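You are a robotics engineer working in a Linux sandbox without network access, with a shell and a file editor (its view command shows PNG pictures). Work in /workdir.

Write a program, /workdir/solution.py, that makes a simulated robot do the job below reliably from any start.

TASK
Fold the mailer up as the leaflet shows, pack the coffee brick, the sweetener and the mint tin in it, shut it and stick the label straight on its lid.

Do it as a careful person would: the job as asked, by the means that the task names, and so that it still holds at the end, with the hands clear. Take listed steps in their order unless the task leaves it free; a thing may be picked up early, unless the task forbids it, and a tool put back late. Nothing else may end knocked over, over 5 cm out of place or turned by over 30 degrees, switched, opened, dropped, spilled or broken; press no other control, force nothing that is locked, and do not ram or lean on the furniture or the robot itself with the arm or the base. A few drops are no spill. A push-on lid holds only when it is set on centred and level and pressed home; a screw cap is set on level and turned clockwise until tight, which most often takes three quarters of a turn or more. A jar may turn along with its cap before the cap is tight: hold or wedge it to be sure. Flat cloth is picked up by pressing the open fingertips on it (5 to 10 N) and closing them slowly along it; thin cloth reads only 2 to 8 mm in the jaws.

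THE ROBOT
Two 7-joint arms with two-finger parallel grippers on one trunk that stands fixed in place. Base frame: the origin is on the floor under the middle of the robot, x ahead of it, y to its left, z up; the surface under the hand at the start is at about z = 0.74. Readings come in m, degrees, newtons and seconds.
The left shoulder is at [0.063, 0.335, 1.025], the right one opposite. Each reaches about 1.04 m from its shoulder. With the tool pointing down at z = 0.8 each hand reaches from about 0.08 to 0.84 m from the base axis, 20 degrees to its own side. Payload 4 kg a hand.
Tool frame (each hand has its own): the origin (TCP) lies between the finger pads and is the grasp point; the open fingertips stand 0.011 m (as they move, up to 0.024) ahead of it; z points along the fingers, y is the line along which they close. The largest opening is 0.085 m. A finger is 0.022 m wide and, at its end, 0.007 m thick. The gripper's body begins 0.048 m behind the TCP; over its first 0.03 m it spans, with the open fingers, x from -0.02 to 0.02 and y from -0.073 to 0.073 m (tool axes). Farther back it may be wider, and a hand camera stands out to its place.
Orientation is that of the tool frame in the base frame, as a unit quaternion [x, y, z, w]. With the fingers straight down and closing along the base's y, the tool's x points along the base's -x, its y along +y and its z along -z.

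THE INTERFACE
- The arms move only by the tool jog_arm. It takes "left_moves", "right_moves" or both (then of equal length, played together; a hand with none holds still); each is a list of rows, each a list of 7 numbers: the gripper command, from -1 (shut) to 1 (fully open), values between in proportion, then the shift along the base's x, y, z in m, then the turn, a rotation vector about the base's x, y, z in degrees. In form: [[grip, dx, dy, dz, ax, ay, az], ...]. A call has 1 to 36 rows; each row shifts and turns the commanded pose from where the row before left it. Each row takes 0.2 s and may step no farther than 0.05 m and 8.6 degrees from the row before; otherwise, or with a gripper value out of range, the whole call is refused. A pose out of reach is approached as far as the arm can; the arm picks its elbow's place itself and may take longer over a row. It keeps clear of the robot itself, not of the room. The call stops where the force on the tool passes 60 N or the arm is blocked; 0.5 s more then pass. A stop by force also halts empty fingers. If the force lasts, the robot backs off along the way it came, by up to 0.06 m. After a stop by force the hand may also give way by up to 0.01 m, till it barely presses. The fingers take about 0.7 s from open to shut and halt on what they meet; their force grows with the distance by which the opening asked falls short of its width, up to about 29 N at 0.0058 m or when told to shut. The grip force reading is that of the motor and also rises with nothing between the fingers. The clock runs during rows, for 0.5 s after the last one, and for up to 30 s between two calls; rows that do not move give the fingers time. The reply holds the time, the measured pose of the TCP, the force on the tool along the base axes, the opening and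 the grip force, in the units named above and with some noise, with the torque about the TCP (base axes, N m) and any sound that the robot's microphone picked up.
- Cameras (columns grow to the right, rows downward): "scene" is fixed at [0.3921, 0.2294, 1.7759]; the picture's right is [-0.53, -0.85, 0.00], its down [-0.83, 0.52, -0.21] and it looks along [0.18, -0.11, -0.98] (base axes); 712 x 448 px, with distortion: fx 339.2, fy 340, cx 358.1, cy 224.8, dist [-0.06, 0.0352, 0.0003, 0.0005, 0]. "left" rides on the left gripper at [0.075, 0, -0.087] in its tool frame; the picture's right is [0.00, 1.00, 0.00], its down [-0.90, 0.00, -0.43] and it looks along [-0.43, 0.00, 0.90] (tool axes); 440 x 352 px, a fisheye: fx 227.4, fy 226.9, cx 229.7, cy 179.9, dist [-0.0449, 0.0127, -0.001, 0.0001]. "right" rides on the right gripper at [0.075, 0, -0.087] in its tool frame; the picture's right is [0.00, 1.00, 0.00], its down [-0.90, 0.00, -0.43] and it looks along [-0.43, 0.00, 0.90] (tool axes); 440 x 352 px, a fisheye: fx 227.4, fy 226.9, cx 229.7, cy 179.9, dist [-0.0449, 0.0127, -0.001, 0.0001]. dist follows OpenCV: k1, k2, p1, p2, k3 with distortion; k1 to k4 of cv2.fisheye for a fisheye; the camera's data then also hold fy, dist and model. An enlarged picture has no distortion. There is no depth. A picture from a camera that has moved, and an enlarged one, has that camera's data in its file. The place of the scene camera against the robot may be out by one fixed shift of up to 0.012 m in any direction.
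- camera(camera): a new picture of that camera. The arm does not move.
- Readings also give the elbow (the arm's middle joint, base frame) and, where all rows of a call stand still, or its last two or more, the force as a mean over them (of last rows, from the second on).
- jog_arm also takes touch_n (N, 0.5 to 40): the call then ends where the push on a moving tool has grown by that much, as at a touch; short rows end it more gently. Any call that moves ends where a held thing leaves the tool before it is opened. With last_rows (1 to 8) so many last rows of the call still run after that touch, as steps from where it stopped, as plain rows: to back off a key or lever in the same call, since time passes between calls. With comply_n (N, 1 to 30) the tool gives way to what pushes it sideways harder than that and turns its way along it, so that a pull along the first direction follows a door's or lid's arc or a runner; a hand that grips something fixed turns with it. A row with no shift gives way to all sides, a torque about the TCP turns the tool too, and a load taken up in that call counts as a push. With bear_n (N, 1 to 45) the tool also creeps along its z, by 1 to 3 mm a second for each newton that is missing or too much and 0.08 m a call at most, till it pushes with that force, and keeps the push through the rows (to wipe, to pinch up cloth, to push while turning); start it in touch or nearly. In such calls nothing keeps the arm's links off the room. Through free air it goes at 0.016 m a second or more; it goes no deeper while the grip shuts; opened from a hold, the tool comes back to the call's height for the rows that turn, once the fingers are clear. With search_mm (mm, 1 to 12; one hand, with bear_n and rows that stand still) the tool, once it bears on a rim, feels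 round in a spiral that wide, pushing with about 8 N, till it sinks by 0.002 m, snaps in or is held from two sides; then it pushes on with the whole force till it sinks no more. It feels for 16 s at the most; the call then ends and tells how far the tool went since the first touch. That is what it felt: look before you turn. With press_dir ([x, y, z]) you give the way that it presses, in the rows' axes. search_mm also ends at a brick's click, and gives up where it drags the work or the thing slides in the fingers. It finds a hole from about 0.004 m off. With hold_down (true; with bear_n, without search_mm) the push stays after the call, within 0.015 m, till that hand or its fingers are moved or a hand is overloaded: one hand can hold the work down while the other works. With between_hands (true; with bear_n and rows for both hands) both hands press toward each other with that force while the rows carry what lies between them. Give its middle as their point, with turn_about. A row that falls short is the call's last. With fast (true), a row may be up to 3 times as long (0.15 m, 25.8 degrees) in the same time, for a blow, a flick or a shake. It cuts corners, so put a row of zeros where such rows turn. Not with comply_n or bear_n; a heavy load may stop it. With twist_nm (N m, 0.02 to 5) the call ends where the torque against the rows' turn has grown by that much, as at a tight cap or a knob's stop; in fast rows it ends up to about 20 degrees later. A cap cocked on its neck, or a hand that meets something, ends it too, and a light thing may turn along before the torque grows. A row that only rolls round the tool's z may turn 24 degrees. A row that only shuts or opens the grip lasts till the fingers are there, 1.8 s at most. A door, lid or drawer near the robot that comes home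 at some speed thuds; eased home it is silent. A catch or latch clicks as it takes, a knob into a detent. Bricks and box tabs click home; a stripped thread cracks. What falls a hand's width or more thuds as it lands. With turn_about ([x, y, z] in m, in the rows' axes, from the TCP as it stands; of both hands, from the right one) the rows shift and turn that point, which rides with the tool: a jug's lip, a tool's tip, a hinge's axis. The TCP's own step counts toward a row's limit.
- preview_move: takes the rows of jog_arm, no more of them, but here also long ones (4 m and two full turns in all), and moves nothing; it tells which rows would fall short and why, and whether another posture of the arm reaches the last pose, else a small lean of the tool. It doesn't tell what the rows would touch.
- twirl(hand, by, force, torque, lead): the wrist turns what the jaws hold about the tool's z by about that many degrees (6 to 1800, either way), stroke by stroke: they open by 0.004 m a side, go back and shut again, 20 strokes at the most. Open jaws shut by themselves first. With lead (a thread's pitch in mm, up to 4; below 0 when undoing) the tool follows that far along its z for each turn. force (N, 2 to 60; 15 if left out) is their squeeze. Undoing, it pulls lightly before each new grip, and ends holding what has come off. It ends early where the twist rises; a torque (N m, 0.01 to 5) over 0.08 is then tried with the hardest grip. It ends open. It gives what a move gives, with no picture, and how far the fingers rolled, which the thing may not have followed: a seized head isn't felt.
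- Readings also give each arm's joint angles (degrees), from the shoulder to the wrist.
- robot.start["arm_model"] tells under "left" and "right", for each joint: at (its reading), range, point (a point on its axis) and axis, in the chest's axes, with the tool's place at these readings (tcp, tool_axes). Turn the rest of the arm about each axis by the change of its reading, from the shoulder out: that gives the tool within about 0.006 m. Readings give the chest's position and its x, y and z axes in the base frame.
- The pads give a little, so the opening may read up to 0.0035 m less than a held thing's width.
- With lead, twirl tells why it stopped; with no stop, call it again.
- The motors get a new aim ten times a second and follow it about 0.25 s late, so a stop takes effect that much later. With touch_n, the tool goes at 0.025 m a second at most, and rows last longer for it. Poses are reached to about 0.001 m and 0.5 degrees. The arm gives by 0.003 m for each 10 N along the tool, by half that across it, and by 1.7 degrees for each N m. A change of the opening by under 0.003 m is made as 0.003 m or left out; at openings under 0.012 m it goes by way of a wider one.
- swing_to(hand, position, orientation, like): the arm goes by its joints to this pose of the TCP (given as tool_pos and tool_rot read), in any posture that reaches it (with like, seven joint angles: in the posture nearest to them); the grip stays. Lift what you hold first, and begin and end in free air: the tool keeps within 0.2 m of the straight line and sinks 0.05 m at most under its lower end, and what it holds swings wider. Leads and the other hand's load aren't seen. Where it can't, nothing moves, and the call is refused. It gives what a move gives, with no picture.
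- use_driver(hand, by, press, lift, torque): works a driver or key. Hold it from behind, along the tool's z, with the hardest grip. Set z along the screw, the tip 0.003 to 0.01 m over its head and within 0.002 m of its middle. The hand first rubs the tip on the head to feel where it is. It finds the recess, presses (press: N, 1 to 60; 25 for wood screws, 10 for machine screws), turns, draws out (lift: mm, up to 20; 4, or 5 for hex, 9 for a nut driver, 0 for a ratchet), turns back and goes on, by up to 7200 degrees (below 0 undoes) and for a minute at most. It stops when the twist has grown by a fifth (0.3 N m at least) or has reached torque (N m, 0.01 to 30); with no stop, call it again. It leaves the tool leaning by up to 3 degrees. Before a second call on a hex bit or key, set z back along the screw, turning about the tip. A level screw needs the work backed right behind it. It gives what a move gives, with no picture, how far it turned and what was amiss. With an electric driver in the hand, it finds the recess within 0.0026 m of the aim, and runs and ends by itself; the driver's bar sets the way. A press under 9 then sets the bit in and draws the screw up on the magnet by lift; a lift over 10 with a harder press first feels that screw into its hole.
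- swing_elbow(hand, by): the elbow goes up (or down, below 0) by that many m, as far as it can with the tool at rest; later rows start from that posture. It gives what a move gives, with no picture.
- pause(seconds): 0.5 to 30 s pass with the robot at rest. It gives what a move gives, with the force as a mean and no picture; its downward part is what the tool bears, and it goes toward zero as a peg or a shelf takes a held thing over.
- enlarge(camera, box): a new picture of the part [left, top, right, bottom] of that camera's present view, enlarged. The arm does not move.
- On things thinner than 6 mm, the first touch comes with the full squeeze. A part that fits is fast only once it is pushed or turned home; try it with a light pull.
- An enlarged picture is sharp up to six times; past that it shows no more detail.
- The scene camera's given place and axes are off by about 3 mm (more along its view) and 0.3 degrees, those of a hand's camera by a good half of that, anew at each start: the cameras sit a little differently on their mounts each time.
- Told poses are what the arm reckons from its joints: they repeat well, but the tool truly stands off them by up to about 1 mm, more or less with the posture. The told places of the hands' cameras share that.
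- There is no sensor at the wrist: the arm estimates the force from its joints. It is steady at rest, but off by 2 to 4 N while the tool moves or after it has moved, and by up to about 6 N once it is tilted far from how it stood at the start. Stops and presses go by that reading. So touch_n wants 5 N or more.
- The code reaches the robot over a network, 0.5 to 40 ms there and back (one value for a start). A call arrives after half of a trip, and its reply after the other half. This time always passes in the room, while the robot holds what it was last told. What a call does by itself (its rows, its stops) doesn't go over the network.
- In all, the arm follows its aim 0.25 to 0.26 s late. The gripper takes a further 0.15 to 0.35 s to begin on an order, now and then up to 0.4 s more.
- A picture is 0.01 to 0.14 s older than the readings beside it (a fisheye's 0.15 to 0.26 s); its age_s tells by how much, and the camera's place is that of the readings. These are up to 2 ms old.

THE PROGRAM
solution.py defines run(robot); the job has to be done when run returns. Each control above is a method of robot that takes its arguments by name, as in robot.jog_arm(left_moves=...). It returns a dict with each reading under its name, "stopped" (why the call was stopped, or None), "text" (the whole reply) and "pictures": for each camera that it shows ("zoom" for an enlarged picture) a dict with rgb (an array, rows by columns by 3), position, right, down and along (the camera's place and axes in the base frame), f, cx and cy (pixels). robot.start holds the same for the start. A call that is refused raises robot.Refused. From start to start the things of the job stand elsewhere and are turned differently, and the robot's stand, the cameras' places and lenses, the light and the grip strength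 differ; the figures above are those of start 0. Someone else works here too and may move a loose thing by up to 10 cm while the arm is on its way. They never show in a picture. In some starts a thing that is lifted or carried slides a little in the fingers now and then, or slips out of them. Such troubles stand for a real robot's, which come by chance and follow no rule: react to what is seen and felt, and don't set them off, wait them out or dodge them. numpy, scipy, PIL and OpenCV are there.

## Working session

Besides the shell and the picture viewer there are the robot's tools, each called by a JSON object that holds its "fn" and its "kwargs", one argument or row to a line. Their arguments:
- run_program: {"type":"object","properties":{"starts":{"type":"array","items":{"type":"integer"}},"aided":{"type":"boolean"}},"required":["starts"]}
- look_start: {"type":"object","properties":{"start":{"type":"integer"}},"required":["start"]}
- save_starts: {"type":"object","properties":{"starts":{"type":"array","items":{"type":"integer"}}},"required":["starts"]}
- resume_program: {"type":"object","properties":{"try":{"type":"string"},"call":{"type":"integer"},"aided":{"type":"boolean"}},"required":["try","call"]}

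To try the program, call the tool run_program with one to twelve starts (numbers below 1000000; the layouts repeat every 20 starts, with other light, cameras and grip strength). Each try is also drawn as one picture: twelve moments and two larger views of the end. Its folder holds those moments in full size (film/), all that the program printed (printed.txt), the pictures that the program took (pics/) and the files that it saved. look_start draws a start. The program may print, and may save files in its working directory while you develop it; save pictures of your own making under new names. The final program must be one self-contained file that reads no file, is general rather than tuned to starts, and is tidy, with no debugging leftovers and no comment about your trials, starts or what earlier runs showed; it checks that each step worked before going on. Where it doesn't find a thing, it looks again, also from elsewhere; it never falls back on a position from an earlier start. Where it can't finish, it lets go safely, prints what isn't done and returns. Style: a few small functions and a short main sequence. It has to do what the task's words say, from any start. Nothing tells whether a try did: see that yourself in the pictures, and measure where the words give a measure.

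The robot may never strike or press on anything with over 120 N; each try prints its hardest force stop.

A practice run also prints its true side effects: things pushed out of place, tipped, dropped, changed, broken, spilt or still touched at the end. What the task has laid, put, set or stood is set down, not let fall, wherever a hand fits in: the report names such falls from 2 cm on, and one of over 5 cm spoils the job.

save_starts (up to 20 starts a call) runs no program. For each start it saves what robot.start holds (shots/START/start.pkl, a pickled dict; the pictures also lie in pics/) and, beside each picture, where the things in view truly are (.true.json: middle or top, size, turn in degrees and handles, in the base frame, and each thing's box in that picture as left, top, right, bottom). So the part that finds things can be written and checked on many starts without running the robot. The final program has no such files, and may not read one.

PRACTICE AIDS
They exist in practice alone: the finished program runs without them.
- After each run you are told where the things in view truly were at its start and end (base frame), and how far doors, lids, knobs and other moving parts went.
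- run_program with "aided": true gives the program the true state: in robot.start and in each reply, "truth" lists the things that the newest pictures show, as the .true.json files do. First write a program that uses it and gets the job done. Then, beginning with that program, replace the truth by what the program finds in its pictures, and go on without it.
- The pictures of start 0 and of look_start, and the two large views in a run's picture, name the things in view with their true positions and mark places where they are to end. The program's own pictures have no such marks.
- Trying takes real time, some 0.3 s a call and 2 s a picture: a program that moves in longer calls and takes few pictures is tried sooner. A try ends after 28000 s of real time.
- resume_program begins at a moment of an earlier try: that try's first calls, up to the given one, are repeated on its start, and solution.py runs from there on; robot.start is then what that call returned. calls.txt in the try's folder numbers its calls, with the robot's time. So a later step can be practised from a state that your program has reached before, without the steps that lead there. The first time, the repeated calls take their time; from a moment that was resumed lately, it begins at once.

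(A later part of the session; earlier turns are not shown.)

```bash
cd /workdir && cat src/b_vision.py src/z_debug.py build.sh
```

```text
# ---------------------------------------------------------------- vision

def outline(*chains, low=0.0, high=2.4, sides=(1,)):
    """Samples (x, y, low z, high z, outward x, outward y) of edges that run anticlockwise."""
    samples = []
    for chain, side in itertools.product(chains, sides):
        for start, end in zip(np.array(chain[:-1], float), np.array(chain[1:], float)):
            along, count = unit(end - start), max(1, int(np.linalg.norm(end - start) / 6))
            for x, y in np.linspace(start, end, count + 2)[1:-1]:
                samples.append((side * x, y, low, high, side * along[1], -along[0]))
    return np.array(samples)


BOTH = (1, -1)
PANEL = ([(180, -64), (246, -61)], [(249, -47), (249, -23)], [(246, -21), (246, 21)],
         [(249, 23), (249, 47)], [(246, 61), (180, 64)])
PANELS = outline(*PANEL, sides=BOTH)
FLAT_FRONT = outline([(12, -135), (100, -135), (137, -131.5), (162, -118), (162, -72)], sides=BOTH)
FLAT_LID = outline([(162, 72), (162, 118), (137, 131.5)],
                   [(118, 147), (135, 165), (152, 193), (152, 238), (92.5, 258.5)], sides=BOTH)
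FLAT_FLAP = outline([(87.5, 270), (87.5, 303)], [(62, 328.5), (0, 328.5)], sides=BOTH)
BLANK = np.vstack([PANELS, FLAT_FRONT, FLAT_LID, FLAT_FLAP])
FRONT_WALL = outline([(12, -67.7), (98, -67.7)], high=69.7, sides=BOTH)
BACK_WALL = outline([(92, 67.7), (0, 67.7)], high=71.3, sides=BOTH)
INNER_FOOT = [(180.5, -60), (180.5, 60)]
SIDE_WALL = [(104.4, -66), (104.4, 66)]
LABEL_TOP = 75.0
LABEL_EDGES = [(-47.5, -47.5), (47.5, -47.5), (47.5, 47.5), (-47.5, 47.5), (-47.5, -47.5)]
LABEL = outline(LABEL_EDGES, low=LABEL_TOP, high=LABEL_TOP)
FEEDER = outline([(60, -24), (60, 95), (-60, 95), (-60, -24)], high=LABEL_TOP)  # in the label's frame
PLAN_STEP = 4.0
PLAN = grid(np.arange(100, 1100, PLAN_STEP), np.arange(-640, 640, PLAN_STEP))
SURE = 0.35  # the support from which a fit of edges is trusted
BLUE, BROWN = 0.3, 0.68  # on the card layer, the table lies under the one and card over the other
GOODS = {  # length, width and a test on warmth and greenness
    "coffee brick": (82, 48, lambda warm, green: (green < -0.09) & (warm > 0.42)),
    "sweetener": (76, 46, lambda warm, green: (green > 0.16) & (warm > 0.68)),
    "mint tin": (51, 51, lambda warm, green: (green > 0.16) & (warm < 0.38)),
}


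class Picture:
    """A camera's picture as layers of light and of colour, measured from the table's blue."""

    def __init__(self, data):
        self.data = data
        self.position = 1000 * np.array(data["position"]) - TABLE
        self.axes = np.array([data["right"], data["down"], data["along"]], float)
        smooth = cv2.GaussianBlur(np.asarray(data["rgb"], np.float32), (0, 0), 0.8)
        red, green, blue = np.moveaxis(np.log(smooth + 8), -1, 0)
        light = np.minimum(red, blue)
        warm, green = red - blue, green - (red + blue) / 2
        table = warm < np.percentile(warm[::4, ::4], 15)
        warm, green = warm - np.median(warm[table]), green - np.median(green[table])
        light -= np.median(light[table])
        card = warm / np.clip(np.percentile(warm[::4, ::4], 88), 0.45, 0.72)
        self.layers = {"light": light, "warm": warm, "green": green, "card": card}

    def correct(self, seen, true):
        """Move the camera so that what it saw at one frame lies at the other."""
        self.position = true.to_base(seen.from_base(self.position))
        self.axes = self.axes @ seen.axes @ true.axes.T
        return self

    def hide(self, centres, radius):
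        """Blank out what lies behind balls of this radius."""
        for centre, u, v in zip(centres, *np.nan_to_num(self.pixels(centres), nan=-1e4)):
            size = self.data["f"] * radius / np.linalg.norm(centre - self.position)
            for layer in self.layers.values():
                cv2.circle(layer, (int(u), int(v)), int(size), np.nan, cv2.FILLED)

    def pixels(self, points):
        x, y, z = np.moveaxis((points - self.position) @ self.axes.T, -1, 0)
        z = np.where(z > 1, z, np.nan)
        u, v, k = x / z, y / z, self.data.get("dist")
        r2 = u * u + v * v + 1e-12
        if self.data.get("model") == "fisheye":
            t = np.arctan(np.sqrt(r2))
            stretch = t * np.polyval([k[3], k[2], k[1], k[0], 1], t * t) / np.sqrt(r2)
            u, v = u * stretch, v * stretch
        elif k is not None:
            stretch = np.polyval([k[4], k[1], k[0], 1], r2)
            u, v = (u * stretch + 2 * k[2] * u * v + k[3] * (r2 + 2 * u * u),
                    v * stretch + 2 * k[3] * u * v + k[2] * (r2 + 2 * v * v))
        return (self.data["f"] * u + self.data["cx"] - 0.5,
                self.data.get("fy", self.data["f"]) * v + self.data["cy"] - 0.5)

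    def sample(self, layer, points):
        """The layer's values where the points show; NaN outside the picture."""
        u, v = np.nan_to_num(self.pixels(points), nan=-9)
        return ndimage.map_coordinates(self.layers[layer], [v, u], order=1, cval=np.nan)


def silhouette(picture, frame, edges):
    """The edges as points and normals in the frame: a wall's foot from outside, else its top."""
    normals = np.column_stack([edges[:, 4:], np.zeros(len(edges))])
    points = edges[:, :3].copy()
    inside = np.sum((frame.from_base(picture.position) - points) * normals, 1) < 0
    points[inside, 2] = edges[inside, 3]
    known = np.isfinite(points[:, 2])
    return points[known], normals[known]


def edge_offsets(picture, layer, points, normals, reach):
    """How far out along each normal the thing's edge shows; NaN where it does not."""
    steps = np.arange(-reach - 4, reach + 4.1, 0.5)
    profile = picture.sample(layer, points[:, None] + steps[:, None] * normals[:, None])
    slope = np.nan_to_num(ndimage.gaussian_filter1d(profile, 2.0, order=1, mode="nearest"))
    best, rows = 8 + slope[:, 8:-8].argmin(1), np.arange(len(points))
    inner, outer = profile[rows, best - 8], profile[rows, best + 8]
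    if layer == "card":
        found = (inner > 0.55) & (outer < np.minimum(0.7, inner - 0.3))
    else:
        found = inner - outer > 0.15
    return np.where(found & (np.abs(steps[best]) < reach), steps[best], np.nan)


def fit_edges(pictures, layer, edges, frame, free_scale=False):
    """The nearby frame that fits the pictures, and how well they pin its weaker direction (1 is well)."""
    prior = np.diag([0.3, 0.3, 1e3, 2e3 if free_scale else 1e12])
    for reach in (14, 7, 4):
        rows, offsets = [], []
        for picture in pictures:
            p, n = silhouette(picture, frame, edges)
            offsets.append(edge_offsets(picture, layer, frame.to_base(p), n @ frame.axes.T, reach))
            rows.append(np.column_stack([n[:, :2], np.cross(p, n)[:, 2], np.sum(p * n, 1)]))
        rows, offsets = np.vstack(rows), np.concatenate(offsets)
        rows, offsets = rows[np.isfinite(offsets)], offsets[np.isfinite(offsets)]
        step = np.zeros(4)
        for width in np.geomspace(reach, 1.5, 6):
            weighted = rows.T / (1 + ((offsets - rows @ step) / width) ** 2) ** 2
            step = np.linalg.solve(weighted @ rows + prior, weighted @ offsets)
        x, y, _ = frame.to_base([step[0], step[1], 0])
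        frame = Frame(x, y, frame.yaw + np.degrees(step[2]), frame.scale + step[3])
    normals = rows[np.abs(offsets - rows @ step) < 2, :2]
    seen, known = (np.linalg.eigvalsh(each.T @ each)[0] for each in (normals, edges[:, 4:]))
    return frame, seen / known


def search(picture, plan, points, weights, centres, yaws):
    """The frame at which weighted points score most on a plan view made from the picture."""
    plan, eye, best = np.nan_to_num(plan), picture.position, (-np.inf, None)
    centres = centres.reshape(-1, 1, 3)
    stretch = (eye[2] / (eye[2] - points[:, 2]))[:, None]
    for yaw in yaws:
        ground = eye[:2] + (centres + points @ turn(Z * yaw).T - eye)[..., :2] * stretch
        cells = np.rint((ground - PLAN[0, 0, :2]) / PLAN_STEP).astype(int)
        scores = plan.take(cells[..., 0] * plan.shape[1] + cells[..., 1], mode="clip") @ weights
        if scores.max() > best[0]:
            best = (scores.max(), Frame(*centres[scores.argmax(), 0, :2], yaw))
    return best[1]


def search_card(picture, edges, guess, spread, swing):
    """A rough frame of the mailer within so many mm and degrees of a guess."""
    points, normals = silhouette(picture, guess, edges[::1 + len(edges) // 100])
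    plan = np.clip((picture.sample("card", PLAN) - 0.45) / 0.25, -1, 1)
    weights = np.repeat([1.0, -1.0], len(points))
    for step, margin in ((12, 12), (3, 5)):
        span = np.arange(-spread, spread + 1, step)
        yaws = guess.yaw + np.arange(-swing, swing + 0.1, step / 3)
        probes = np.vstack([points - margin * normals, points + margin * normals])
        guess = search(picture, plan, probes, weights, grid(guess.x + span, guess.y + span), yaws)
        spread, swing = 15, 5
    return guess


def search_square(picture, centres):
    """A rough frame of the label, as a white square whose turn is known to a quarter."""
    points, normals = silhouette(picture, Frame(0, 0, 0), LABEL[::2])
    probes = np.vstack([points - 7 * normals, points + 7 * normals])
    weights = np.repeat([1.0, -1.0], len(points))
    plan = ndimage.grey_closing(np.nan_to_num(picture.sample("light", PLAN)), size=3).clip(-0.2, 0.4)
    rough = search(picture, plan, probes, weights, centres, np.arange(0, 90, 6))
    span = np.arange(-12, 13, 2)
    return search(picture, plan, probes, weights, grid(rough.x + span, rough.y + span),
                  rough.yaw + np.arange(-8, 9, 2))


def search_label(pictures, centres):
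    """The label's frame, with y toward the dark feeder's body; None if it does not show."""
    def feeder_fit(frame):
        steps = []
        for picture in pictures:
            points, normals = silhouette(picture, frame, FEEDER)
            inner, outer = (picture.sample("light", frame.to_base(points + margin * normals))
                            for margin in (-6, 6))
            steps.append(np.clip(outer - inner, -0.3, 0.3) * (inner < 0))
        return np.nansum(steps)

    fits = [fit_edges([each], "light", LABEL, search_square(each, centres)) for each in pictures]
    label, support = max(fits, key=lambda fit: fit[1])
    turns = [Frame(label.x, label.y, wrap(label.yaw + 90 * quarter)) for quarter in range(4)]
    return max(turns, key=feeder_fit) if support > SURE else None


def find_good(pictures, name, area):
    """The frame of a good, x along its length, on a grid of points; None if it does not show."""
    length, width, test = GOODS[name]
    step, best = area[1, 0, 0] - area[0, 0, 0], (40, None)
    for picture in pictures:
        mask = test(picture.sample("warm", area), picture.sample("green", area)).astype(np.uint8)
        mask = cv2.morphologyEx(mask, cv2.MORPH_CLOSE, np.ones((int(34 / step) | 1,) * 2))
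        for contour in cv2.findContours(mask.T.copy(), cv2.RETR_EXTERNAL, cv2.CHAIN_APPROX_SIMPLE)[0]:
            centre, size, angle = cv2.minAreaRect(contour)
            misfit = abs(max(size) * step - length) + abs(min(size) * step - width)
            if misfit < best[0]:
                x, y = area[0, 0, :2] + step * np.array(centre)
                best = (misfit, Frame(x, y, angle + 90 * (size[1] > size[0])))
    return best[1]


def table_depth(picture):
    """Where the free table begins and ends in front of the robot."""
    table = picture.sample("card", PLAN) < BLUE
    table = ndimage.binary_opening(table, np.ones((3, 3)))
    xs, ys = PLAN[:, 0, 0], PLAN[0, :, 1]
    near = xs[np.argmax(table[:, (ys > -400) & (ys < 300)].mean(1) > 0.12)]
    ends = xs[::-1][table[::-1, (ys > -150) & (ys < 100)].argmax(0)]
    return near, np.percentile(ends, 30)




# ================================================================ DEBUG LAYER
import pickle, os, traceback
from PIL import Image
np.set_printoptions(precision=1, suppress=True, linewidth=200)
LOG = open('log.txt', 'w')
def log(*a): LOG.write(' '.join(map(str, a)) + '\n'); LOG.flush()
S = dict(n=0, T={}, now={}, looks=0)
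def f0(v): return ','.join('%.0f' % e for e in v)
def ab(n): return 'lid' if n == 'mailer lid' else ''.join(w[0] for w in n.split()[1:])
def note(r):
    t = r.get('truth')
    if t and r.get('pictures'):
        for x in (t if isinstance(t, list) else t['things']):
            o = S['T'].get(x['name'])
            if o and x['name'] in ('coffee brick', 'sweetener', 'mint tin', 'label feeder') and np.linalg.norm(np.subtract(o['centre'], x['centre'])) > 0.015:
                log('   MOVED', x['name'], f0(np.multiply(o['centre'], 1000)), '->', f0(np.multiply(x['centre'], 1000)), x['yaw'], x['tilt'])
            S['T'][x['name']] = x; S['now'][x['name']] = x
def terr(f, name, m=360):
    t = S['T'].get(name)
    if t is None or f is None: return '%s: %s' % (name, f and f0((f.x, f.y, f.yaw)))
    return 'err %.1f,%.1f,%.1f' % (f.x - t['centre'][0] * 1000, f.y - t['centre'][1] * 1000, (f.yaw - t['yaw'] + m / 2) % m - m / 2)
def angles(): return ' '.join('%s=%.0f' % (ab(n), t['now']) for n, t in sorted(S['now'].items()) if 'now' in t and n.startswith('mailer') and abs(t['now']) > 2.5)
def hs(job, hands=None):
    return ' | '.join('%s %s e%s F%s o%.1f j%s' % (h.name[0], f0(h.where), f0((h.pose[:3] - h.aim[:3]) @ job.box.axes * h.mirror), f0(h.force), h.opening, f0(h.reading('joint angles'))) for h in hands or job.hands)
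_call = Job.call
def call(job, control, **a):
    S['n'] += 1
    r = _call(job, control, **a); note(r)
    for l in r['text'].split('\n'):
        if 'out of reach' in l or 'heard' in l: log('   TEXT #%d' % S['n'], l.replace('out of reach, approached as far as the arm can', 'SHORT').replace(' (1 is at the shoulder)', '')[:230])
    if r.get('stopped'): log('   STOP #%d' % S['n'], r['stopped'][:110])
    if control == 'swing_to': log('   swing #%d t=%.0f' % (S['n'], r['clock']), f0(r[a['hand'] + '_joint angles']))
    return r
Job.call = call
_go = Job.go
def go(job, **o):
    hands = [h for h in job.hands if h.queue]
    _go(job, **o)
    if hands: log('    . #%d t=%.0f' % (S['n'], job.readings['clock']), hs(job, hands))
Job.go = go
_fit = fit_edges
def fit_edges(*a, **k):
    f, q = _fit(*a, **k); S['q'] = q; return f, q
_look = Job.look
def look(job, *a):
    S['now'] = {}
    try: return _look(job, *a)
    finally:
        S['looks'] += 1
        log('  look%d #%d t=%.0f' % (S['looks'], S['n'], job.readings['clock']), f0((job.box.x, job.box.y, job.box.yaw)), terr(job.box, 'mailer'), 'q=%.2f' % S['q'], angles())
        pickle.dump(dict(pics=[p.data for p in job.pictures], corr=[(c.x, c.y, c.yaw, c.scale) for c in job.correction], box=(job.box.x, job.box.y, job.box.yaw), edges=job.edges, T=S['T'], arms=[h.forearm() for h in job.hands]), open('look%02d.pkl' % S['looks'], 'wb'))
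Job.look = look
_sees = Job.sees_past
def sees(job, *pts):
    r = _sees(job, *pts); log('  sees', r, *[' '.join('%.1f' % v for v in p.sample('card', job.box.to_base(pts))) + ' |' for p in job.pictures]); return r
Job.sees_past = sees
_cal = calibrate
def calibrate(job):
    _cal(job); a, b = job.correction; log('  calib', job.calibrated, f0((a.x - b.x, a.y - b.y)), '%.2f %.4f' % (a.yaw - b.yaw, a.scale), terr(job.box, 'mailer'))
_fg = find_good
def find_good(p, name, area):
    f = _fg(p, name, area); log('  good', name, f and f0((f.x, f.y)), terr(f, name, 180)); return f
_fl = find_label
def find_label(job, *c):
    r = _fl(job, *c); log('  label', r, terr(job.label, 'label'), 'q=%.2f' % S['q']); return r
FR = lambda f: f and (f.x, f.y, f.yaw, f.scale)
UF = lambda t: t and Frame(*t)
def save(job, k):
    pickle.dump(dict(n=S['n'], scene=job.scene.data, corr=list(map(FR, job.correction)), box=FR(job.box), label=FR(job.label), goods={k: FR(v) for k, v in job.goods.items()}, packed=list(job.packed), edges=job.edges, near=job.near, far=job.far, cal=job.calibrated, walls=[h.name for h in job.walls],
                     hands=[(h.gap, h.holds, h.queue, h.aim) for h in job.hands], T=S['T']), open('state%02d.pkl' % k, 'wb'))
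def load(robot, path):
    d = pickle.load(open(path, 'rb'))
    robot.start['pictures'] = dict(scene=d['scene'])
    job = Job(robot)
    job.correction = tuple(map(UF, d['corr'])); job.box = UF(d['box']); job.label = UF(d['label']); job.goods = {k: UF(v) for k, v in d['goods'].items()}
    job.packed = dict.fromkeys(d.get('packed', ()))
    job.edges, job.near, job.far, job.calibrated = d['edges'], d['near'], d['far'], d['cal']; job.walls = {h for h in job.hands if h.name in d['walls']}
    for h, v in zip(job.hands, d['hands']): h.gap, h.holds, h.queue, h.aim = v
    S['n'], S['T'] = d['n'], d['T']
    return job
def run(robot):
    job = load(robot, RESUME % FIRST) if RESUME else Job(robot)
    if not RESUME: note(robot.start)
    try:
        for k, (placing, step, *args) in enumerate(plan(job)):
            if k < FIRST: continue
            if k > LAST: break
            save(job, k); S['k'] = k
            attempt(job, placing, step, *args)
            if step is survey: log('  near %.0f far %.0f label' % (job.near, job.far), terr(job.label, 'label'))
        EXTRA(job)
        log('END t=%.0f' % job.readings['clock'])
    except (Unfinished, Blocked) as e: log('UNFINISHED', e)
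    except Exception: log(traceback.format_exc())
    save(job, 99)
def logged(step):
    def inner(job, *a):
        log('== %d %s %s #%d t=%.0f' % (S['k'], step.__name__, ' '.join(getattr(x, 'name', str(x)) for x in a), S['n'], job.readings['clock']))
        S['tries'] = S.get('tries', 0) + 1 if S.get('last') == S['k'] else 1; S['last'] = S['k']
        if S['tries'] > DEBUG_TRIES + 2 * (step.__name__ in ('slide_blank', 'pack')): raise Unfinished('debug tries')
        try: r = step(job, *a)
        except Blocked as e: log('  BLOCKED', str(e)[:150], hs(job)); raise
        if not r: log('  FAILED')
        return r
    inner.__name__ = step.__name__
    return inner
for _n in 'survey slide_blank crease_front_wall place_for_flap crease_flap raise_lid crease_back_wall place_for_side fold_ears square_walls crease_inner_wall raise_outer_wall roll_inner_wall pack place_for_lid fold_flap fold_wing shut_lid place_for_label take_label lay_label press_label'.split(): globals()[_n] = logged(globals()[_n])
def EXTRA(job): pass
RESUME, FIRST, LAST, DEBUG_TRIES = None, 0, 99, 3
#!/bin/bash
# build.sh            -> clean program;  build.sh 'python lines' -> with debug layer
cd /workdir; cat src/a_base.py src/b_vision.py src/c_arms.py src/d_steps.py > solution.py
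if [ $# -gt 0 ]; then cat src/z_debug.py >> solution.py; printf '%s\n' "$@" >> solution.py; fi
python3 -m py_compile solution.py && wc -l solution.py
```

```bash
cd /workdir && sed -n 1,420p src/d_steps.py
```

```text
# ---------------------------------------------------------------- placing the mailer

BLANK_AREA = [(-250, 250, -68, 68), (-195, 195, -135, 135), (-152, 152, 135, 260), (-90, 90, 260, 330)]
RIGHT_AREA = [(-250, 250, -68, 68), (-162, 162, -135, 135)]
LEFT_AREA = [(-250, 105, -68, 68), (-162, 105, -135, 135)]
FLAP_ROOM = [(-60, 130, 260, 400)]  # what the hands need round the card
RIGHT_ROOM = [(0, 300, -70, 70), (0, 215, -160, 160)]
LEFT_ROOM = [(-300, 195, -55, 55), (-215, 0, -160, 160)]
ACROSS = np.arange(-130, 141, 5)  # the ys at which both hands can work on the mailer
MIDDLE = np.array([0.0, 58.0, 0.0])  # of the smallest circle round the flat blank
NOTCH = np.array([173.3, 74.3, 0.0])  # a fingertip in the corner between an ear and a side wall


def survey(job):
    """Park the hands and find the table's edges, the blank, the label and the goods."""
    for hand in job.hands:
        hand.park().grip(0, wait=0)
    job.stand()
    scene = job.picture("scene")
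    job.near, job.far = table_depth(scene)
    job.box = search_card(scene, BLANK, Frame(job.near + 200, 0, 0), 228, 180)
    job.look()
    job.far = max(job.far, job.box.to_base(BLANK[:, :3])[:, 0].max())
    locate_label(job, scene, job.pictures[2])
    find_goods(job, scene, job.pictures[1])
    return True


def locate_label(job, *pictures):
    """Search for the label in these pictures, and then in new ones from other places."""
    centres = grid(np.arange(job.near, job.far, 8), np.arange(-560, -100, 8))
    places = [(300, -480, 270), (560, -330, 240), (400, -150, 270)]
    while (label := search_label(pictures, centres)) is None:
        if not places:
            raise Unfinished("the label does not show")
        job.right.reach(places.pop(0), tool(DOWN, -Y), speed=FAST)
        job.stand()
        pictures = job.picture("scene"), job.picture("right")
    job.label = label


def find_goods(job, *pictures):
    """Note where the unpacked goods lie, on the left of the feeder, and tell which of them show."""
    area = grid(np.arange(job.near, job.far + 30, 2), np.arange(job.label.y + 110, 560, 2), 12)
    found = {name: find_good(pictures, name, area) for name in GOODS if name not in job.packed}
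    found = {name: good for name, good in found.items() if good}
    job.goods.update(found)
    return found


def crowding(job, frame, area):
    """How deep the goods, and above all the feeder, would lie in rectangles round a frame."""
    def depths(points, radius):
        x, y, _ = frame.from_base(np.reshape(points, (-1, 3))).T
        gaps = np.min([np.max([x0 - x, x - x1, y0 - y, y - y1], 0) for x0, x1, y0, y1 in area], 0)
        return np.maximum(0, radius - gaps)

    goods = [good.origin for good in job.goods.values()]
    return 20 * depths(job.label.to_base(FEEDER[::2, :3]), 18).max() + depths(goods, 45).sum()


def between(start, end, part):
    """A frame on the way from one to another; the shift is over before a long turn is."""
    yaw = start.yaw + part * (end.yaw - start.yaw)
    shift = min(1.0, part * (1 + abs(end.yaw - start.yaw) / 40))
    middle = (1 - shift) * start.to_base(MIDDLE) + shift * end.to_base(MIDDLE)
    x, y, _ = middle - turn(Z * yaw) @ MIDDLE
    return Frame(x, y, yaw)


def free_place(job, xs, ys, area, room=()):
    """The square place that disturbs the least, on the way there and once there."""
    yaw = job.box.yaw + (SQUARE - job.box.yaw + 270) % 360 - 270
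    stops = 5 + int(abs(yaw - job.box.yaw) / 8)

    def cost(place):
        way = [between(job.box, place, part) for part in np.linspace(0, 1, stops)[1:-1]]
        swept = np.max([crowding(job, frame, area) for frame in way])
        distance = np.linalg.norm(place.origin - job.box.origin)
        return crowding(job, place, [*area, *room]) + swept / 2 + distance / 15

    return min((Frame(x, y, yaw) for x in xs for y in ys), key=cost)


def lies_at(job, place, distance, angle):
    return np.linalg.norm(job.box.origin - place.origin) < distance and abs(job.box.yaw - place.yaw) < angle


def flap_line(job):
    """How far out the flat blank lies while its flap is within reach, and the ys that it may have."""
    x = max(job.near + 20, np.clip(job.far - 405, 350, 400))
    return x, np.arange(-120, 31 + 1.8 * max(0, 400 - x), 5)


def calibrate(job):
    """Correct the scene camera's place by how the hand cameras see the flat blank."""
    seen, support = fit_edges(job.pictures[:1], "card", BLANK, job.box, free_scale=True)
    true, hand_support = fit_edges(job.pictures[1:], "card", BLANK, job.box)
    if min(support, hand_support) > 0.25 and not job.calibrated:
        job.correction, job.box, job.calibrated = (seen, true), true, True


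def cage_grip(job, place):
    """The hands' notches that allow the most of the turn to a place, and that part of the turn."""
    wanted, options = place.yaw - job.box.yaw, []
    for signs in itertools.product((1, -1), (1, -1), (1,)):
        notches = {job.left: np.array(signs), job.right: np.array(signs) * (-1, -1, 1)}
        angle = wrap(job.box.yaw + bearing(NOTCH * signs))
        turned = np.clip(wanted, min(0, 15 - angle), max(0, 165 - angle))
        stretch = max(np.linalg.norm((job.box.to_base(NOTCH * sign) - hand.shoulder)[:2])
                      for hand, sign in notches.items())
        cost = abs(wanted - turned) + abs(angle + turned / 2 - 90) / 10 + 3 * max(0, stretch - 700)
        if 10 < angle < 170:
            options.append((cost, notches, turned / wanted if wanted else 1.0))
    return min(options, key=lambda option: option[0])[1:]


def cage_camera(job, hand, sign, end):
    """The side for a caging hand's camera: outside, unless the last joint cannot follow the turn so."""
    first, last = (pose_of(frame.to_base(NOTCH * sign), frame.axes @ tool(DOWN, X * sign))
                   for frame in (job.box, end))
    rolled = end.yaw - job.box.yaw - wrap(bearing(hand.wrist(last)) - bearing(hand.wrist(first)))
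    midway = wrap(hand.roll(first) + rolled / 2)
    return X * sign * (1 if abs(midway) < max(90, 140 - abs(rolled) / 2) else -1)


def slide_blank(job):
    """Cage the flat blank between two fingertips and slide it square before the robot."""
    x = job.near + (125 if job.near > 260 else 175)
    place = free_place(job, [x], ACROSS, BLANK_AREA)
    if job.calibrated and lies_at(job, place, 15, 4):
        return True
    notches, part = cage_grip(job, place)
    end = between(job.box, place, part)
    cameras = {hand: cage_camera(job, hand, sign, end) for hand, sign in notches.items()}

    def cage(frame, play, height, speed):
        for hand, sign in notches.items():
            tip = frame.to_base((NOTCH + (play, play, height)) * sign)
            hand.reach(tip, tool(hand.leaning(tip), frame.axes @ cameras[hand]), 0, speed)

    cage(job.box, 9, 110, FAST)
    if not job.look():
        return False
    calibrate(job)
    cage(job.box, 9, 10, 150)
    job.go()
    cage(job.box, 9, -0.7, 30)
    cage(job.box, -2.5, -0.7, 30)
    job.go()
    count = int(np.linalg.norm(place.origin - job.box.origin) / 10 + abs(place.yaw - job.box.yaw) / 3)
    for frame in [between(job.box, place, step) for step in np.linspace(0, part, count + 2)[1:]]:
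        cage(frame, -2.5, -0.7, FAST)
    job.go()
    job.box = frame
    for play, height in ((-2.5, 0.5), (9, 1), (9, 110)):
        cage(job.box, play, height, 120)
    job.look()
    return lies_at(job, place, 15, 4)


def pinches_card(hand):
    return 1.2 < hand.opening < 6.5


def carry(job, hand, place):
    """Take the mailer by its front wall and draw it over the table to a place."""
    if lies_at(job, place, 12, 2.5):
        return True
    other = job.other(hand).park()
    hand.release().rise(130).give_way(other).to((45, -68, 140), UPRIGHT, 60, FAST)
    if not job.look():
        return False
    hand.to((45, -67, 35)).grip(0)
    job.go()
    held = pinches_card(hand)
    if held:
        job.box = place
        hand.to((45, -66.5, 35), UPRIGHT, speed=90, wait=1)
    hand.grip(60, wait=1).rise(130)
    job.go()
    return held


def place_for_flap(job):
    x, ys = flap_line(job)
    return carry(job, job.left, free_place(job, [x], ys, BLANK_AREA, FLAP_ROOM))


def place_for_side(job, hand):
    xs = max(470, job.near + 120) + np.array([0, 30])
    space = (RIGHT_AREA, RIGHT_ROOM) if hand is job.right else (LEFT_AREA, LEFT_ROOM)
    find_goods(job, job.picture("scene"))
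    return carry(job, job.other(hand), free_place(job, xs, ACROSS, *space))


def place_for_lid(job):
    yaw = job.box.yaw + wrap(SQUARE - job.box.yaw)
    return carry(job, job.right, Frame(max(510, job.near + 130), 30, yaw))


def place_for_label(job):
    """Push the shut mailer out by its front wall if it has come too near for the right arm."""
    hand = job.left
    if job.box.x > 500:
        return True
    hand.to((0, -105, 140), (DOWN, AHEAD), 70, FAST)
    if not job.look():
        return False
    hand.to((0, -105, 25)).to((0, 515 - job.box.x - 78.7, 25), speed=60, wait=1)
    job.box = Frame(515, job.box.y, job.box.yaw)
    hand.to((0, -105, 25)).rise(140)
    job.look()
    return job.box.x > 500


# ---------------------------------------------------------------- folding

ON_FLOOR = (25, -5, 9), (-0.6, 0, -1)
ON_WALL = (104, -15, 62), (-0.62, 0, -1), 60, (8, 0)


def hold(job, hand, spot, along, gap=0, pull=(0, 0)):
    """Look at the mailer and hold it down at a spot, unless this hand does so already."""
    if hand.holds == spot:
        return
    hand.release().to(np.add(spot, (30, 0, 110 - spot[2] / 2)), (along, OUT), gap, FAST)
    if not job.look():
        raise Blocked("the mailer has been moved")
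    hand.path([np.add(spot, (0, 0, 45)), np.add(spot, (0, 0, 5))])
    job.go()
    free, aim = hand.force, np.add(spot, (1, -2, -16))
    hand.holds = spot
    hand.to(aim, speed=45, wait=1)
    job.go()
    hand.to(aim + (hand.force - free - (*pull, 32)) / (1.5, 1.5, 1.8), speed=45)
    job.go()


def pry(job, hand, edge, way, span, rise, newtons, lead=0):
    """Push on a free edge that lies `span` out from its crease, and raise it by friction."""
    start = np.array([*edge, 0.0]) + 17.3 * way
    hand.path([start + lead * way + 50 * Z, start + lead * way + 6 * Z, start + 4 * Z])
    hand.path([start - Z, start - 10 * way - Z], speed=30, wait=1)
    job.go()
    hand.wait(5)
    for z in np.linspace(0, rise, 5)[1:]:
        hand.to(start - (10 + span - np.sqrt(span ** 2 - z ** 2)) * way + z * Z, speed=20)
    job.bear(hand, newtons, -way)


def stand_up(job, hand, edge, way, span):
    """Pry a flat panel twice, as the first time only softens its crease, and push it upright."""
    pry(job, hand, edge, way, span, span / 2, 14)
    hand.to(hand.where + 25 * way, wait=1)
    job.go()
    hand.sync()
    pry(job, hand, edge, way, span, span * 0.67, 12)
    hand.path([hand.where - 15 * way + 3 * Z, (*edge, span * 0.73) - (span - 12) * way], speed=60)
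    job.go()
    hand.sync()


def behind(x, hinge, way, angle, radius):
    """Where a fingertip's side touches the back of a panel that is raised about a crease along x."""
    out = 11.3 + radius * cos(angle) + 1.2 * sin(angle)
    return x, hinge + way * out, 1.2 + radius * sin(angle) - 1.2 * cos(angle)


def crease_front_wall(job):
    """Raise the front wall and bend it far over, so that it springs back upright."""
    hand = job.left
    hand.to((25, -152, 110), (DOWN, AHEAD), 0, FAST)
    hold(job, job.right, (0, 45, 9), (-0.7, -0.1, -1), pull=(0, 3))
    stand_up(job, hand, (25, -135), -Y, 68.5)
    arc = [behind(x, -66.5, -1, angle, 52) for x, angle in ((50, 90), (70, 105), (70, 120), (70, 140))]
    hand.path(arc, 100).to(behind(70, -66.5, -1, 160, 52), speed=60, wait=25)
    hand.path(arc[::-1] + [(50, -110, 50), (50, -130, 140)])
    job.edges = np.vstack([PANELS, FLAT_LID, FLAT_FLAP])
    job.look()
    return job.sees_past((-80, -110, 0), (-40, -110, 0), (40, -110, 0), (80, -110, 0))


def crease_flap(job):
    """Stand the tuck flap up, to serve as a handle for the lid."""
    hand = job.right
    hand.to((45, 335, 130), ((-0.36, 0, -1), AHEAD), 0, FAST)
    hold(job, job.left, (20, 180, 9), (-0.7, 0, -1), pull=(0, -3))
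    stand_up(job, hand, (45, 328.5), Y, 63.5)
    arc = [behind(65, 265, 1, angle, 49) for angle in (90, 105, 120, 135)]
    hand.path(arc, 100, wait=4).path(arc[-2::-1] + [(65, 305, 50), (65, 305, 130)])
    job.edges = np.vstack([PANELS, FLAT_LID])
    job.look()
    return job.sees_past((-50, 322, 0), (-20, 322, 0), (20, 322, 0), (50, 322, 0))


def raise_lid(job):
    """Pinch the flap and swing the lid and the back wall up by it."""
    hand = job.right

    def swing_up(*angles):
        for lid, flap in angles:
            way = np.array([0, cos(flap), sin(flap)])
            point = (30, 66.5 + 198.5 * cos(lid), 1.2 + 198.5 * sin(lid)) + 35 * way
            hand.to(point, (-way, OUT), speed=110)

    hand.to((30, 275, 120), ((0, 0.18, -1), OUT), 85)
    hold(job, job.left, (200, 20, 9), (-0.6, 0, -1))
    hand.to((30, 275, 25)).grip(0).to((30, 263, 35), wait=2)
    job.go()
    if not pinches_card(hand):
        hand.grip(85).rise(120)
        return False
    swing_up((10, 100), (20, 100), (35, 100), (50, 100), (70, 100), (90, 103), (110, 112), (122, 115))
    hand.wait(15)
    swing_up((105, 105), (90, 92))
    hand.grip(85, wait=1).to((30, 95, 295)).to((20, 250, 290), ((-0.2, 0, -1), AHEAD), 0, FAST)
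    job.edges = np.vstack([PANELS, FRONT_WALL])
    job.look()
    return job.sees_past((-80, 255, 0), (-50, 255, 0), (50, 255, 0), (80, 255, 0))


def crease_back_wall(job):
    """Push the back wall far over the floor, so that it springs back upright with the lid."""
    hand = job.right
    hand.to((20, 250, 290), ((-0.2, 0, -1), AHEAD), 0, FAST)
    hold(job, job.left, (200, 20, 9), (-0.6, 0, -1))
    way_in = [(75, 130), (90, 130), (105, 130), (120, 130), (122, 90), (124, 52)]
    hand.to((20, 250, 130), speed=FAST).to((20, 160, 125))
    hand.path([behind(20, 66.5, 1, *place) for place in way_in], 120)
    hand.path([behind(20, 66.5, 1, angle, 52) for angle in (140, 152, 160, 165)], 30, wait=25)
    hand.path([behind(20, 66.5, 1, angle, 52) for angle in (140, 120, 100)], 120)
    hand.path([(20, 140, 60), (200, 170, 200)])
    job.look()
    return job.sees_past((0, 130, 0), (40, 130, 0), (80, 130, 0))


def fold_ears(job, hand):
    """Bend the two ears of one side far inward, so that they rest along the floor's edge."""
    def facing(end, angle):
        """At the back ear the hand leans away while it passes the lid's wing."""
        away = np.interp(angle, (30, 60, 90, 135), (0, 1, 1, 0))
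        return (-0.45, -0.2, -1) if end < 0 else (-0.55 - 0.15 * away, 0.35 + 0.2 * away, -1), OUT

    def sweep(end, angles, speed):
        for angle in angles:
            off = 11 + 4 * sin(angle)
            x, y = 100 + 50 * cos(angle) + off * sin(angle), 69 - 50 * sin(angle) + off * cos(angle)
            hand.to((x, end * y, 14), facing(end, angle), speed=speed)

    hand.to((230, -30, 130), UPRIGHT, 0, FAST)
    hold(job, job.other(hand), *ON_FLOOR)
    for end in (-1, 1):
        hand.to((200, end * 30, 110), facing(end, 0))
        hand.path([(190, end * 140, 110), (143, end * 140, 14), (143, end * 115, 14)])
        sweep(end, (0, 30, 60, 90, 110, 135, 162), 85)
        hand.wait(9)
        sweep(end, (135, 110, 90, 70), 110)
        hand.path([(150, end * 10, 40), (190, end * 10, 110)], 110)
    hand.to((200, 0, 130), UPRIGHT)
    job.look()
    side = hand.side
    return all(job.sees_past(*[(side * x, end * y, 35) for x, y in ((135, 78), (135, 88), (150, 90))])
               for end in (-1, 1))


def square_walls(job, hand):
    """Nudge the front and the back wall upright, so that the side wall can close over the ears."""
    hold(job, job.other(hand), *ON_FLOOR)
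    hand.to((200, -60, 120), ((-0.3, 0, -1), OUT)).path([(75, -115, 110), (75, -115, 50)])
    hand.to((75, -72, 50), speed=60, wait=3).path([(75, -115, 50), (75, -115, 120)])
    way_round = [(250, -20, 180), (220, 143, 180), (65, 143, 180)]
    hand.path(way_round, FAST).to((65, 58, 180), speed=70, wait=3).to((65, 143, 180))
    hand.path(way_round[1::-1], FAST)
    job.go()
    return True


def crease_inner_wall(job, hand):
    """Raise the inner wall's end and bend it over onto the outer wall."""
    hand.to((263, -8, 110), UPRIGHT, 0, FAST)
    hold(job, job.other(hand), *ON_FLOOR)
    pry(job, hand, (246, -8), X, 74, 47, 10)
    hand.path([hand.where - 15 * X, (195, -20, 45), (175, -20, 40), (135, -20, 40)], 60, wait=7)
    hand.path([(200, -20, 45), (235, -20, 45), (235, -20, 110)])
    job.edges = np.vstack([FRONT_WALL, side_edges(job, job.other(hand))])
    job.look(outline(INNER_FOOT, high=np.nan, sides=(hand.side,)))
    return job.sees_past(*[(hand.side * 232, y, 0) for y in (-45, -25, 25, 45)])


def side_edges(job, hand):
    """What shows of one side: its flat panels, or its wall once that stands."""
    if hand in job.walls:
        return outline(SIDE_WALL, high=71.5, sides=(hand.side,))
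    return outline(*PANEL, sides=(hand.side,))


def raise_outer_wall(job, hand):
    """Raise the outer wall against the ears."""
    hand.to((232, -18, 110), UPRIGHT, 0, FAST)
    hold(job, job.other(hand), *ON_FLOOR)
    pry(job, hand, (180, -18), X, 74, 48, 10, lead=35)
    hand.path([hand.where - 15 * X, (116, -18, 50)], 60, wait=7).path([(190, -18, 50), (230, -18, 120)])
    job.glance()
    return job.sees_past(*[(hand.side * 168, y, 0) for y in (-50, -25, 25, 50)])


def roll_inner_wall(job, hand):
    """Take both walls between the fingers, roll the inner one down and click its tabs home."""
    def straddle(wall, radius, offset, lean, gap, speed=60):
        finger = (103.2, 1.2) + radius * np.array([cos(wall), sin(wall)])
        finger += offset * np.array([-sin(wall), cos(wall)])
        x, z = finger + gap / 2 * np.array([-cos(lean), sin(lean)])
        hand.to((x, 0, z), (turn(Y * lean) @ (0, 0.4, -1), AHEAD), gap, speed)

    hold(job, job.other(hand), *ON_FLOOR)
    straddle(50, 110, -12, 50, 50, speed=150)
    for place in ((50, 70, -12, 50, 50), (50, 55, -9, 50, 50), (70, 55, -2, 50, 50), (87, 55, -2, 45, 50),
                  (87, 55, -2, 30, 50), (87, 55, -2, 15, 50), (87, 50, -2, 5, 50), (87, 38, -2, 0, 46),
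                  (88, 28, -2, 0, 36), (90, 22, -2, 0, 24)):
```

```bash
cd /workdir && sed -n 421,800p src/d_steps.py
```

```text
        straddle(*place)
    hand.wait(2).to((97, 0, 20), gap=16, speed=30, wait=4).to((99.5, 0, 20), gap=11, speed=30, wait=5)
    hand.to((99.5, 0, 5), speed=20, wait=3).grip(0, wait=3)
    job.clicks = 0
    job.go()
    for gap in (0, 13, 0, 0, 16, 0):
        if job.clicks < 2:
            hand.grip(gap, wait=11)
            job.bear(hand, 44, DOWN)
    hand.to((100, 0, 25), gap=30, speed=40, wait=2)
    job.go()
    hand.sync()
    hand.to((100, -20, 150))
    if job.clicks:
        job.walls.add(hand)
        job.edges = np.vstack([FRONT_WALL] + [side_edges(job, each) for each in job.hands])
    return job.clicks > 0


# ---------------------------------------------------------------- packing

LENGTHWISE = (((0, 0.4, -1), AHEAD), ((0, 0.15, -1), -AHEAD))
PACKING = {  # where the left hand lowers a good, the x that it slides it to, and the tool's facings
    "coffee brick": ((34, 2), 34, LENGTHWISE),
    "sweetener": ((-32, 2), -11, LENGTHWISE),
    "mint tin": ((-65, -4), -47, (UPRIGHT, ((-0.4, 0, -1), -OUT))),
}


def choose_grip(job, name):
    """The tool's axes for picking a good up, and its facing for setting it down in the box."""
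    hand, good, options = job.left, job.goods[name], []
    length, width, _ = GOODS[name]
    spins = np.arange(0, 360, 15) if length == width else good.yaw - job.box.yaw + np.array([90, -90])
    others = [each.origin for each in job.goods.values() if each is not good]
    for rank, facing in enumerate(PACKING[name][2]):
        for spin in spins:
            axes = turn(Z * spin) @ job.box.axes @ tool(*(hand.mirror * way for way in facing))
            poses = [pose_of(good.origin + z * Z, axes) for z in (7, 130)]
            reaches = np.array([np.linalg.norm(hand.wrist(pose)) for pose in poses])
            cost = 5 * np.sum(np.maximum(0, np.maximum(300 - reaches, reaches - 680)))
            cost += 10 * max(0, abs(hand.roll(poses[0])) - 145) + abs(wrap(spin)) / 5 + 40 * rank
            for finger, other in itertools.product((-42, 42), others):
                cost += 3 * max(0, 60 - np.linalg.norm(good.origin + finger * axes[:, 1] - other))
            options.append((cost, axes, facing))
    return min(options, key=lambda option: option[0])[1:]


def locate_good(job, name):
    """Search for a good, from other places too."""
    places = [(380, 380, 270), (620, 230, 250), (480, 80, 300)]
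    while name not in find_goods(job, job.picture("scene"), job.picture("left")):
        if not places:
            raise Blocked(f"the {name} does not show")
        place = places.pop(0)
        job.left.rise(place[2]).reach(place, tool(DOWN, Y), speed=FAST)
        job.stand()


def hover_over(job, name):
    """Bring the open hand over a good and find it from there; None if it does not show."""
    span = np.arange(-150, 151, 1.0)
    for _ in range(TRIES):
        axes, _ = choose_grip(job, name)
        last = job.goods[name]
        job.left.reach(last.origin + 130 * Z, axes, 80, FAST)
        job.stand()
        good = find_good([job.picture("left")], name, grid(last.x + span, last.y + span, 15))
        if good is None:
            return None
        job.goods[name] = good
        if np.linalg.norm(good.origin - last.origin) < 25:
            return choose_grip(job, name)
    return None


def pick(job, name):
    """Take a good by its long sides; the facing to set it down with, or None if it is not held."""
    hand, grip = job.left, hover_over(job, name)
    if grip is None:
        return None
    axes, facing = grip
    spot = job.goods[name].origin
    hand.reach(spot + 60 * Z, axes).reach(spot + 7 * Z, axes, speed=120).grip(0).rise(48, 100)
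    job.go()
    if 15 < hand.opening < GOODS[name][1] + 8:
        return facing
    hand.reach(spot + 8 * Z, axes, speed=60).grip(85)
    return None


def put_back(job, name):
    """Set a good that is still in the hand down where it was taken from."""
    hand, spot = job.left, job.goods[name].origin
    if hand.gap == 0 and hand.opening > 15:
        axes, _ = choose_grip(job, name)
        hand.rise(110).reach(spot + 110 * Z, axes).reach(spot + 8 * Z, axes, speed=80).grip(85)
        job.go()


def set_down(job, name, facing):
    """Carry the held good low to the box and set it down, on whatever lies there if need be."""
    hand, ((x, y), slid, _) = job.left, PACKING[name]
    for points in ([(265, 0, 48)], [(170, -20, 102), (x, y - 25, 102), (x, y, 75)]):
        hand.to(points[0], facing).path(points[1:])
        job.go()
        if hand.opening < 15:
            return False
    free = hand.force[2]
    hand.to((x, y, 25), speed=80)
    job.go()
    if hand.force[2] < free + 8:
        hand.to((x, y, 10), speed=80).to((slid, y, 10), speed=50).to((slid, y, 9), wait=1)
        job.go()
    held = hand.opening > 15
    hand.grip(hand.opening + 6, wait=1).rise(80).to((hand.where[0], y - 35, 130))
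    job.go()
    return held


def pack(job, name):
    """Put a good in the box, beside those that are in."""
    job.right.park()
    job.left.release().rise(130).to((280, -40, 150), UPRIGHT, 80, FAST)
    job.look()
    locate_good(job, name)
    x, y, _ = job.box.from_base(job.goods[name].origin)
    if abs(x) > 95 or abs(y) > 66:
        try:
            facing = pick(job, name)
            if facing is None or not set_down(job, name, facing):
                return False
        except Blocked:
            put_back(job, name)
            raise
    job.packed[name] = job.goods.pop(name)
    return True


# ---------------------------------------------------------------- shutting

HINGE = np.array([66.5, 70.1])  # y and z of the lid's crease
LID_LENGTH, LID_TOP, LID_MIDDLE = 129.6, 71.3, 1.7


def fold_flap(job):
    """Bend the tuck flap down in front of the upright lid with one finger of the open hand."""
    hand = job.left

    def finger(*places):
        return [(0, y + 30, z - 6) for y, z in places]

    hand.rise(130).to((230, 0, 290), UPRIGHT, 60, FAST)
    hold(job, job.right, *ON_WALL)
    hand.path([(200, 120, 290)] + finger((85, 290)), FAST).path(finger((80, 246)))
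    hand.path(finger((58, 244), (42, 238), (28, 222), (20, 200), (20, 178), (24, 166)), 60, wait=3)
    hand.path(finger((18, 185), (18, 215), (18, 270)), 100).to((230, 0, 270), speed=FAST)
    job.look()
    return True


def fold_wing(job, hand):
    """Bend a lid wing right over onto the lid, so that it springs back square."""
    def push(*angles, speed):
        for angle in angles:
            heading, offset = (np.interp(angle, (0, 60, 160), ends) for ends in ((0, 10, 50), (8, 6, 4)))
            point = (92.5 + 48 * cos(angle) + offset * sin(angle),
                     66.5 - 48 * sin(angle) + offset * cos(angle), 130)
            hand.to(point, ((-cos(heading), sin(heading), -0.75), Z), speed=speed)

    hand.release().to((240, 0, 200), speed=FAST).to((240, 40, 200), ((-1, 0, -0.75), Z), 0)
    hold(job, job.other(hand), *ON_WALL)
    hand.path([(190, 100, 165), (143, 95, 130)])
    push(0, 20, 45, 70, 90, 120, 145, 165, 184, speed=80)
    hand.wait(3)
    push(160, 140, 115, 90, 75, speed=100)
    hand.to((220, -20, 190))
    job.look()
    return job.sees_past(*[(hand.side * 138, 66.5, z) for z in (125, 145, 165)])


def lid_axes(angle):
    """The lid's way from its crease, and its outward normal, in y and z; shut is at angle 0."""
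    return np.array([-cos(angle), sin(angle)]), np.array([sin(angle), cos(angle)])


def shut_lid(job):
    """Lower the lid with one finger while the other tucks the flap in behind the front wall."""
    hand = job.right

    def move(middle, across, gap, speed):
        along = np.array([across[1], -across[0]])
        hand.to((0, *(middle + 12.5 * along)), ((0, *along), OUT), gap, speed, wait=1)

    def lower(angle, radius, tilt, speed):
        way, normal = lid_axes(angle)
        across = np.array([cos(tilt), sin(tilt)])
        move(HINGE + radius * way + 1.2 * normal - 42 * across, across, 84, speed)

    def tuck(angle, flap, radius=48):
        way, normal = lid_axes(angle)
        down = 180 - angle + flap
        front = (HINGE + LID_LENGTH * way + radius * np.array([cos(down), sin(down)])
                 + 1.2 * np.array([sin(down), -cos(down)]))
        local = front - HINGE - 1.2 * normal
        back = HINGE + (local @ way - np.sqrt(82 ** 2 - (local @ normal) ** 2)) * way + 1.2 * normal
        move((front + back) / 2, unit(back - front), 82, 40)

    hand.to((230, 0, 270), speed=FAST).to((230, 0, 270), UPRIGHT, 84)
    hold(job, job.left, *ON_WALL)
    hand.to((0, 42, 270), speed=FAST).to((0, 42, 200))
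    for place in ((88, 122, 0), (78, 120, -3), (70, 118, -10), (60, 112, -18)):
        lower(*place, speed=60)
    for place in ((50, 55), (46, 70), (40, 90), (34, 104), (30, 109), (26, 109), (22, 107, 38)):
        tuck(*place)
    for angle, tilt in ((18, 0), (12, -4), (6, -7), (0, -10), (-4, -10), (-8, -10)):
        lower(angle, 56, tilt, 40)
    hand.wait(2).to((0, -35, 115))
    job.go()
    hand.rise(140).to((230, -20, 200), UPRIGHT, speed=FAST)
    job.left.release().rise(140).to((190, -20, 170), ((-1, 0, -1), OUT), speed=FAST)
    job.edges = np.vstack([job.edges, BACK_WALL])
    job.look()
    lid, over = (job.pictures[1].sample("card", job.box.to_base(grid((x,), (-45, -30, -15), z)))
                 for x, z in ((40, LID_TOP), (92, LID_TOP + 14)))
    return np.median(over) < 0.7 * np.median(lid)


# ---------------------------------------------------------------- labelling

SIDEWAYS = (-30, 60, 0, 105, -85, 75, -135)  # the right arm's joints with the fingers near level
PEEL = -15.8  # the y at which the label leaves the feeder; its front third stands free


def label_grip(frame, out, over, slope, y=PEEL, z=LABEL_TOP):
    """Tip and axes of the right hand at the label's front corner, when that is bent up by a slope."""
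    inward, normal = np.array([0, cos(slope), -sin(slope)]), np.array([0, sin(slope), cos(slope)])
    axes = tool(cos(55) * inward - sin(55) * X, -cos(55) * X - sin(55) * inward)
    return frame.to_base((28, y, z) - out * inward + over * normal), frame.axes @ axes


def find_label(job, *cameras):
    """Find the label on its feeder anew; False if it does not lie where it was last seen."""
    job.stand()
    pictures = [job.close_up(job.label.to_base(LABEL_TOP * Z), 130)] + list(map(job.picture, cameras))
    label, support = fit_edges(pictures, "light", LABEL, job.label)
    if support > SURE:
        job.label = label
        return True
    job.withdraw()
    locate_label(job, job.picture("scene"), job.picture("right"))
    return False


def take_label(job):
    """Pinch the label's free corner and peel it off the feeder."""
    hand = job.right
    if not find_label(job, "right"):
        return False
    tip, axes = label_grip(job.label, 50, 3, 35)
    hand.grip(52, wait=0).swing(tip + 60 * Z, axes, SIDEWAYS)
    if not find_label(job, "right"):
        return False
    hand.reach(*label_grip(job.label, 50, 3, 35), speed=90).reach(*label_grip(job.label, 16, 3, 35), speed=80)
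    job.go()
    free = hand.force[2]
    hand.grip(0, wait=0)
    for out, over in ((19, 6), (22, 12)):
        hand.reach(*label_grip(job.label, out, over, 35), speed=30)
    job.go()
    if not 0.15 < hand.opening < 3 or hand.force[2] < free - 10:
        hand.reach(*label_grip(job.label, 16, 3, 35), speed=30).grip(52)
        hand.reach(*label_grip(job.label, 50, 3, 35), speed=60).rise(180)
        return False
    hand.reach(*label_grip(job.label, 16, 0, 40, -10, 170), wait=2)
    job.go()
    return hand.opening > 0.15


def lay_label(job):
    """Let the label's far edge touch the lid, unroll the rest, and let go while it is pinned."""
    left, right = job.hands
    trail = 63.3  # the label's length behind the pinched third

    def grip(height, out=16, over=0):
        y = LID_MIDDLE + PEEL + trail - np.sqrt(trail ** 2 - min(height, 50) ** 2)
        return label_grip(job.box, out, over, 40, y, LID_TOP + height)

    left.to((150, 30, 170), ((-0.55, 0, -1), OUT), 0, FAST)
    right.swing(*grip(110), SIDEWAYS)
    job.look()
    if right.opening < 0.15:
        raise Unfinished("the label has slipped out of the fingers")
    right.reach(*grip(70))
    for height in (50, 42, 35, 25, 15, 7):
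        right.reach(*grip(height), speed=60)
    job.go()
    left.path([(35, 29, 120), (25, 29, 84)]).to((25, 29, 71), speed=40, wait=2)
    job.go()
    right.reach(*grip(7, 16, 3), gap=12, wait=3).reach(*grip(7, 50, 3), speed=40)
    right.reach(*grip(45, 45), speed=100).reach(*grip(130))
    job.go()
    left.rise(100)
    return True


def press_label(job):
    """Press the label on, row by row, and see that it lies straight."""
    hand = job.left
    job.right.park()
    hand.to((25, 29, 100), UPRIGHT)
    job.go()
    for gap, depth, xs in ((0, 6, (0, 32, -32)), (57, 10.5, (-32, 0, 32))):
        hand.to((xs[0], LID_MIDDLE, LID_TOP + 14), gap=gap, wait=3)
        for x in xs:
            hand.path([(x, LID_MIDDLE, LID_TOP + 10), (x, LID_MIDDLE, LID_TOP + 2)], 100)
            hand.to((x, LID_MIDDLE, LID_TOP - depth), speed=40, wait=2).rise(LID_TOP + 10, 60)
    hand.park()
    job.look()
    edges = outline(LABEL_EDGES, low=LID_TOP, high=LID_TOP)
    label, support = fit_edges(job.pictures, "light", edges, job.box)
    if support < SURE or abs(label.yaw - job.box.yaw) > 5:
        raise Unfinished("the label does not show straight on the lid")
    return True


# ---------------------------------------------------------------- the job

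def attempt(job, placing, step, *arguments):
    """Do a step until its check holds; before each new try, look afresh and place the mailer again."""
    trouble = None
    for _ in range(2 * TRIES if step in (slide_blank, pack) else TRIES):
        try:
            if trouble:
                job.withdraw()
                job.look()
                if placing[0] is not step:
                    attempt(job, placing, *placing)
            if step(job, *arguments):
                return
            trouble = "its check failed"
        except Blocked as blocked:
            trouble = str(blocked)
    raise Unfinished(trouble)


def plan(job):
    """The steps in the leaflet's order, each after the one that places the mailer for it."""
    stages = [[(survey,)], [(slide_blank,), (crease_front_wall,)],
              [(place_for_flap,), (crease_flap,), (raise_lid,), (crease_back_wall,)]]
    for hand in (job.right, job.left):
        stages.append([(step, hand) for step in (place_for_side, fold_ears, square_walls,
                                                 crease_inner_wall, raise_outer_wall, roll_inner_wall)])
    stages += [[(pack, name)] for name in PACKING]
    stages.append([(place_for_lid,), (fold_flap,), (fold_wing, job.left), (fold_wing, job.right)])
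    stages += [[(step,)] for step in (shut_lid, place_for_label, take_label, lay_label, press_label)]
    return [(stage[0], *step) for stage in stages for step in stage]


def give_up(job, steps, trouble):
    """Say what is left, take the hands away and open them."""
    print(f"Not done: {', '.join(step[1].__name__ for step in steps)} ({trouble})")
    with contextlib.suppress(Blocked):
        job.withdraw()
        for hand in job.hands:
            hand.grip(85)
        job.go()


def run(robot):
    job = Job(robot)
    steps = plan(job)
    try:
        while steps:
            attempt(job, *steps[0])
            steps.pop(0)
    except (Unfinished, Blocked) as trouble:
        give_up(job, steps, trouble)
```

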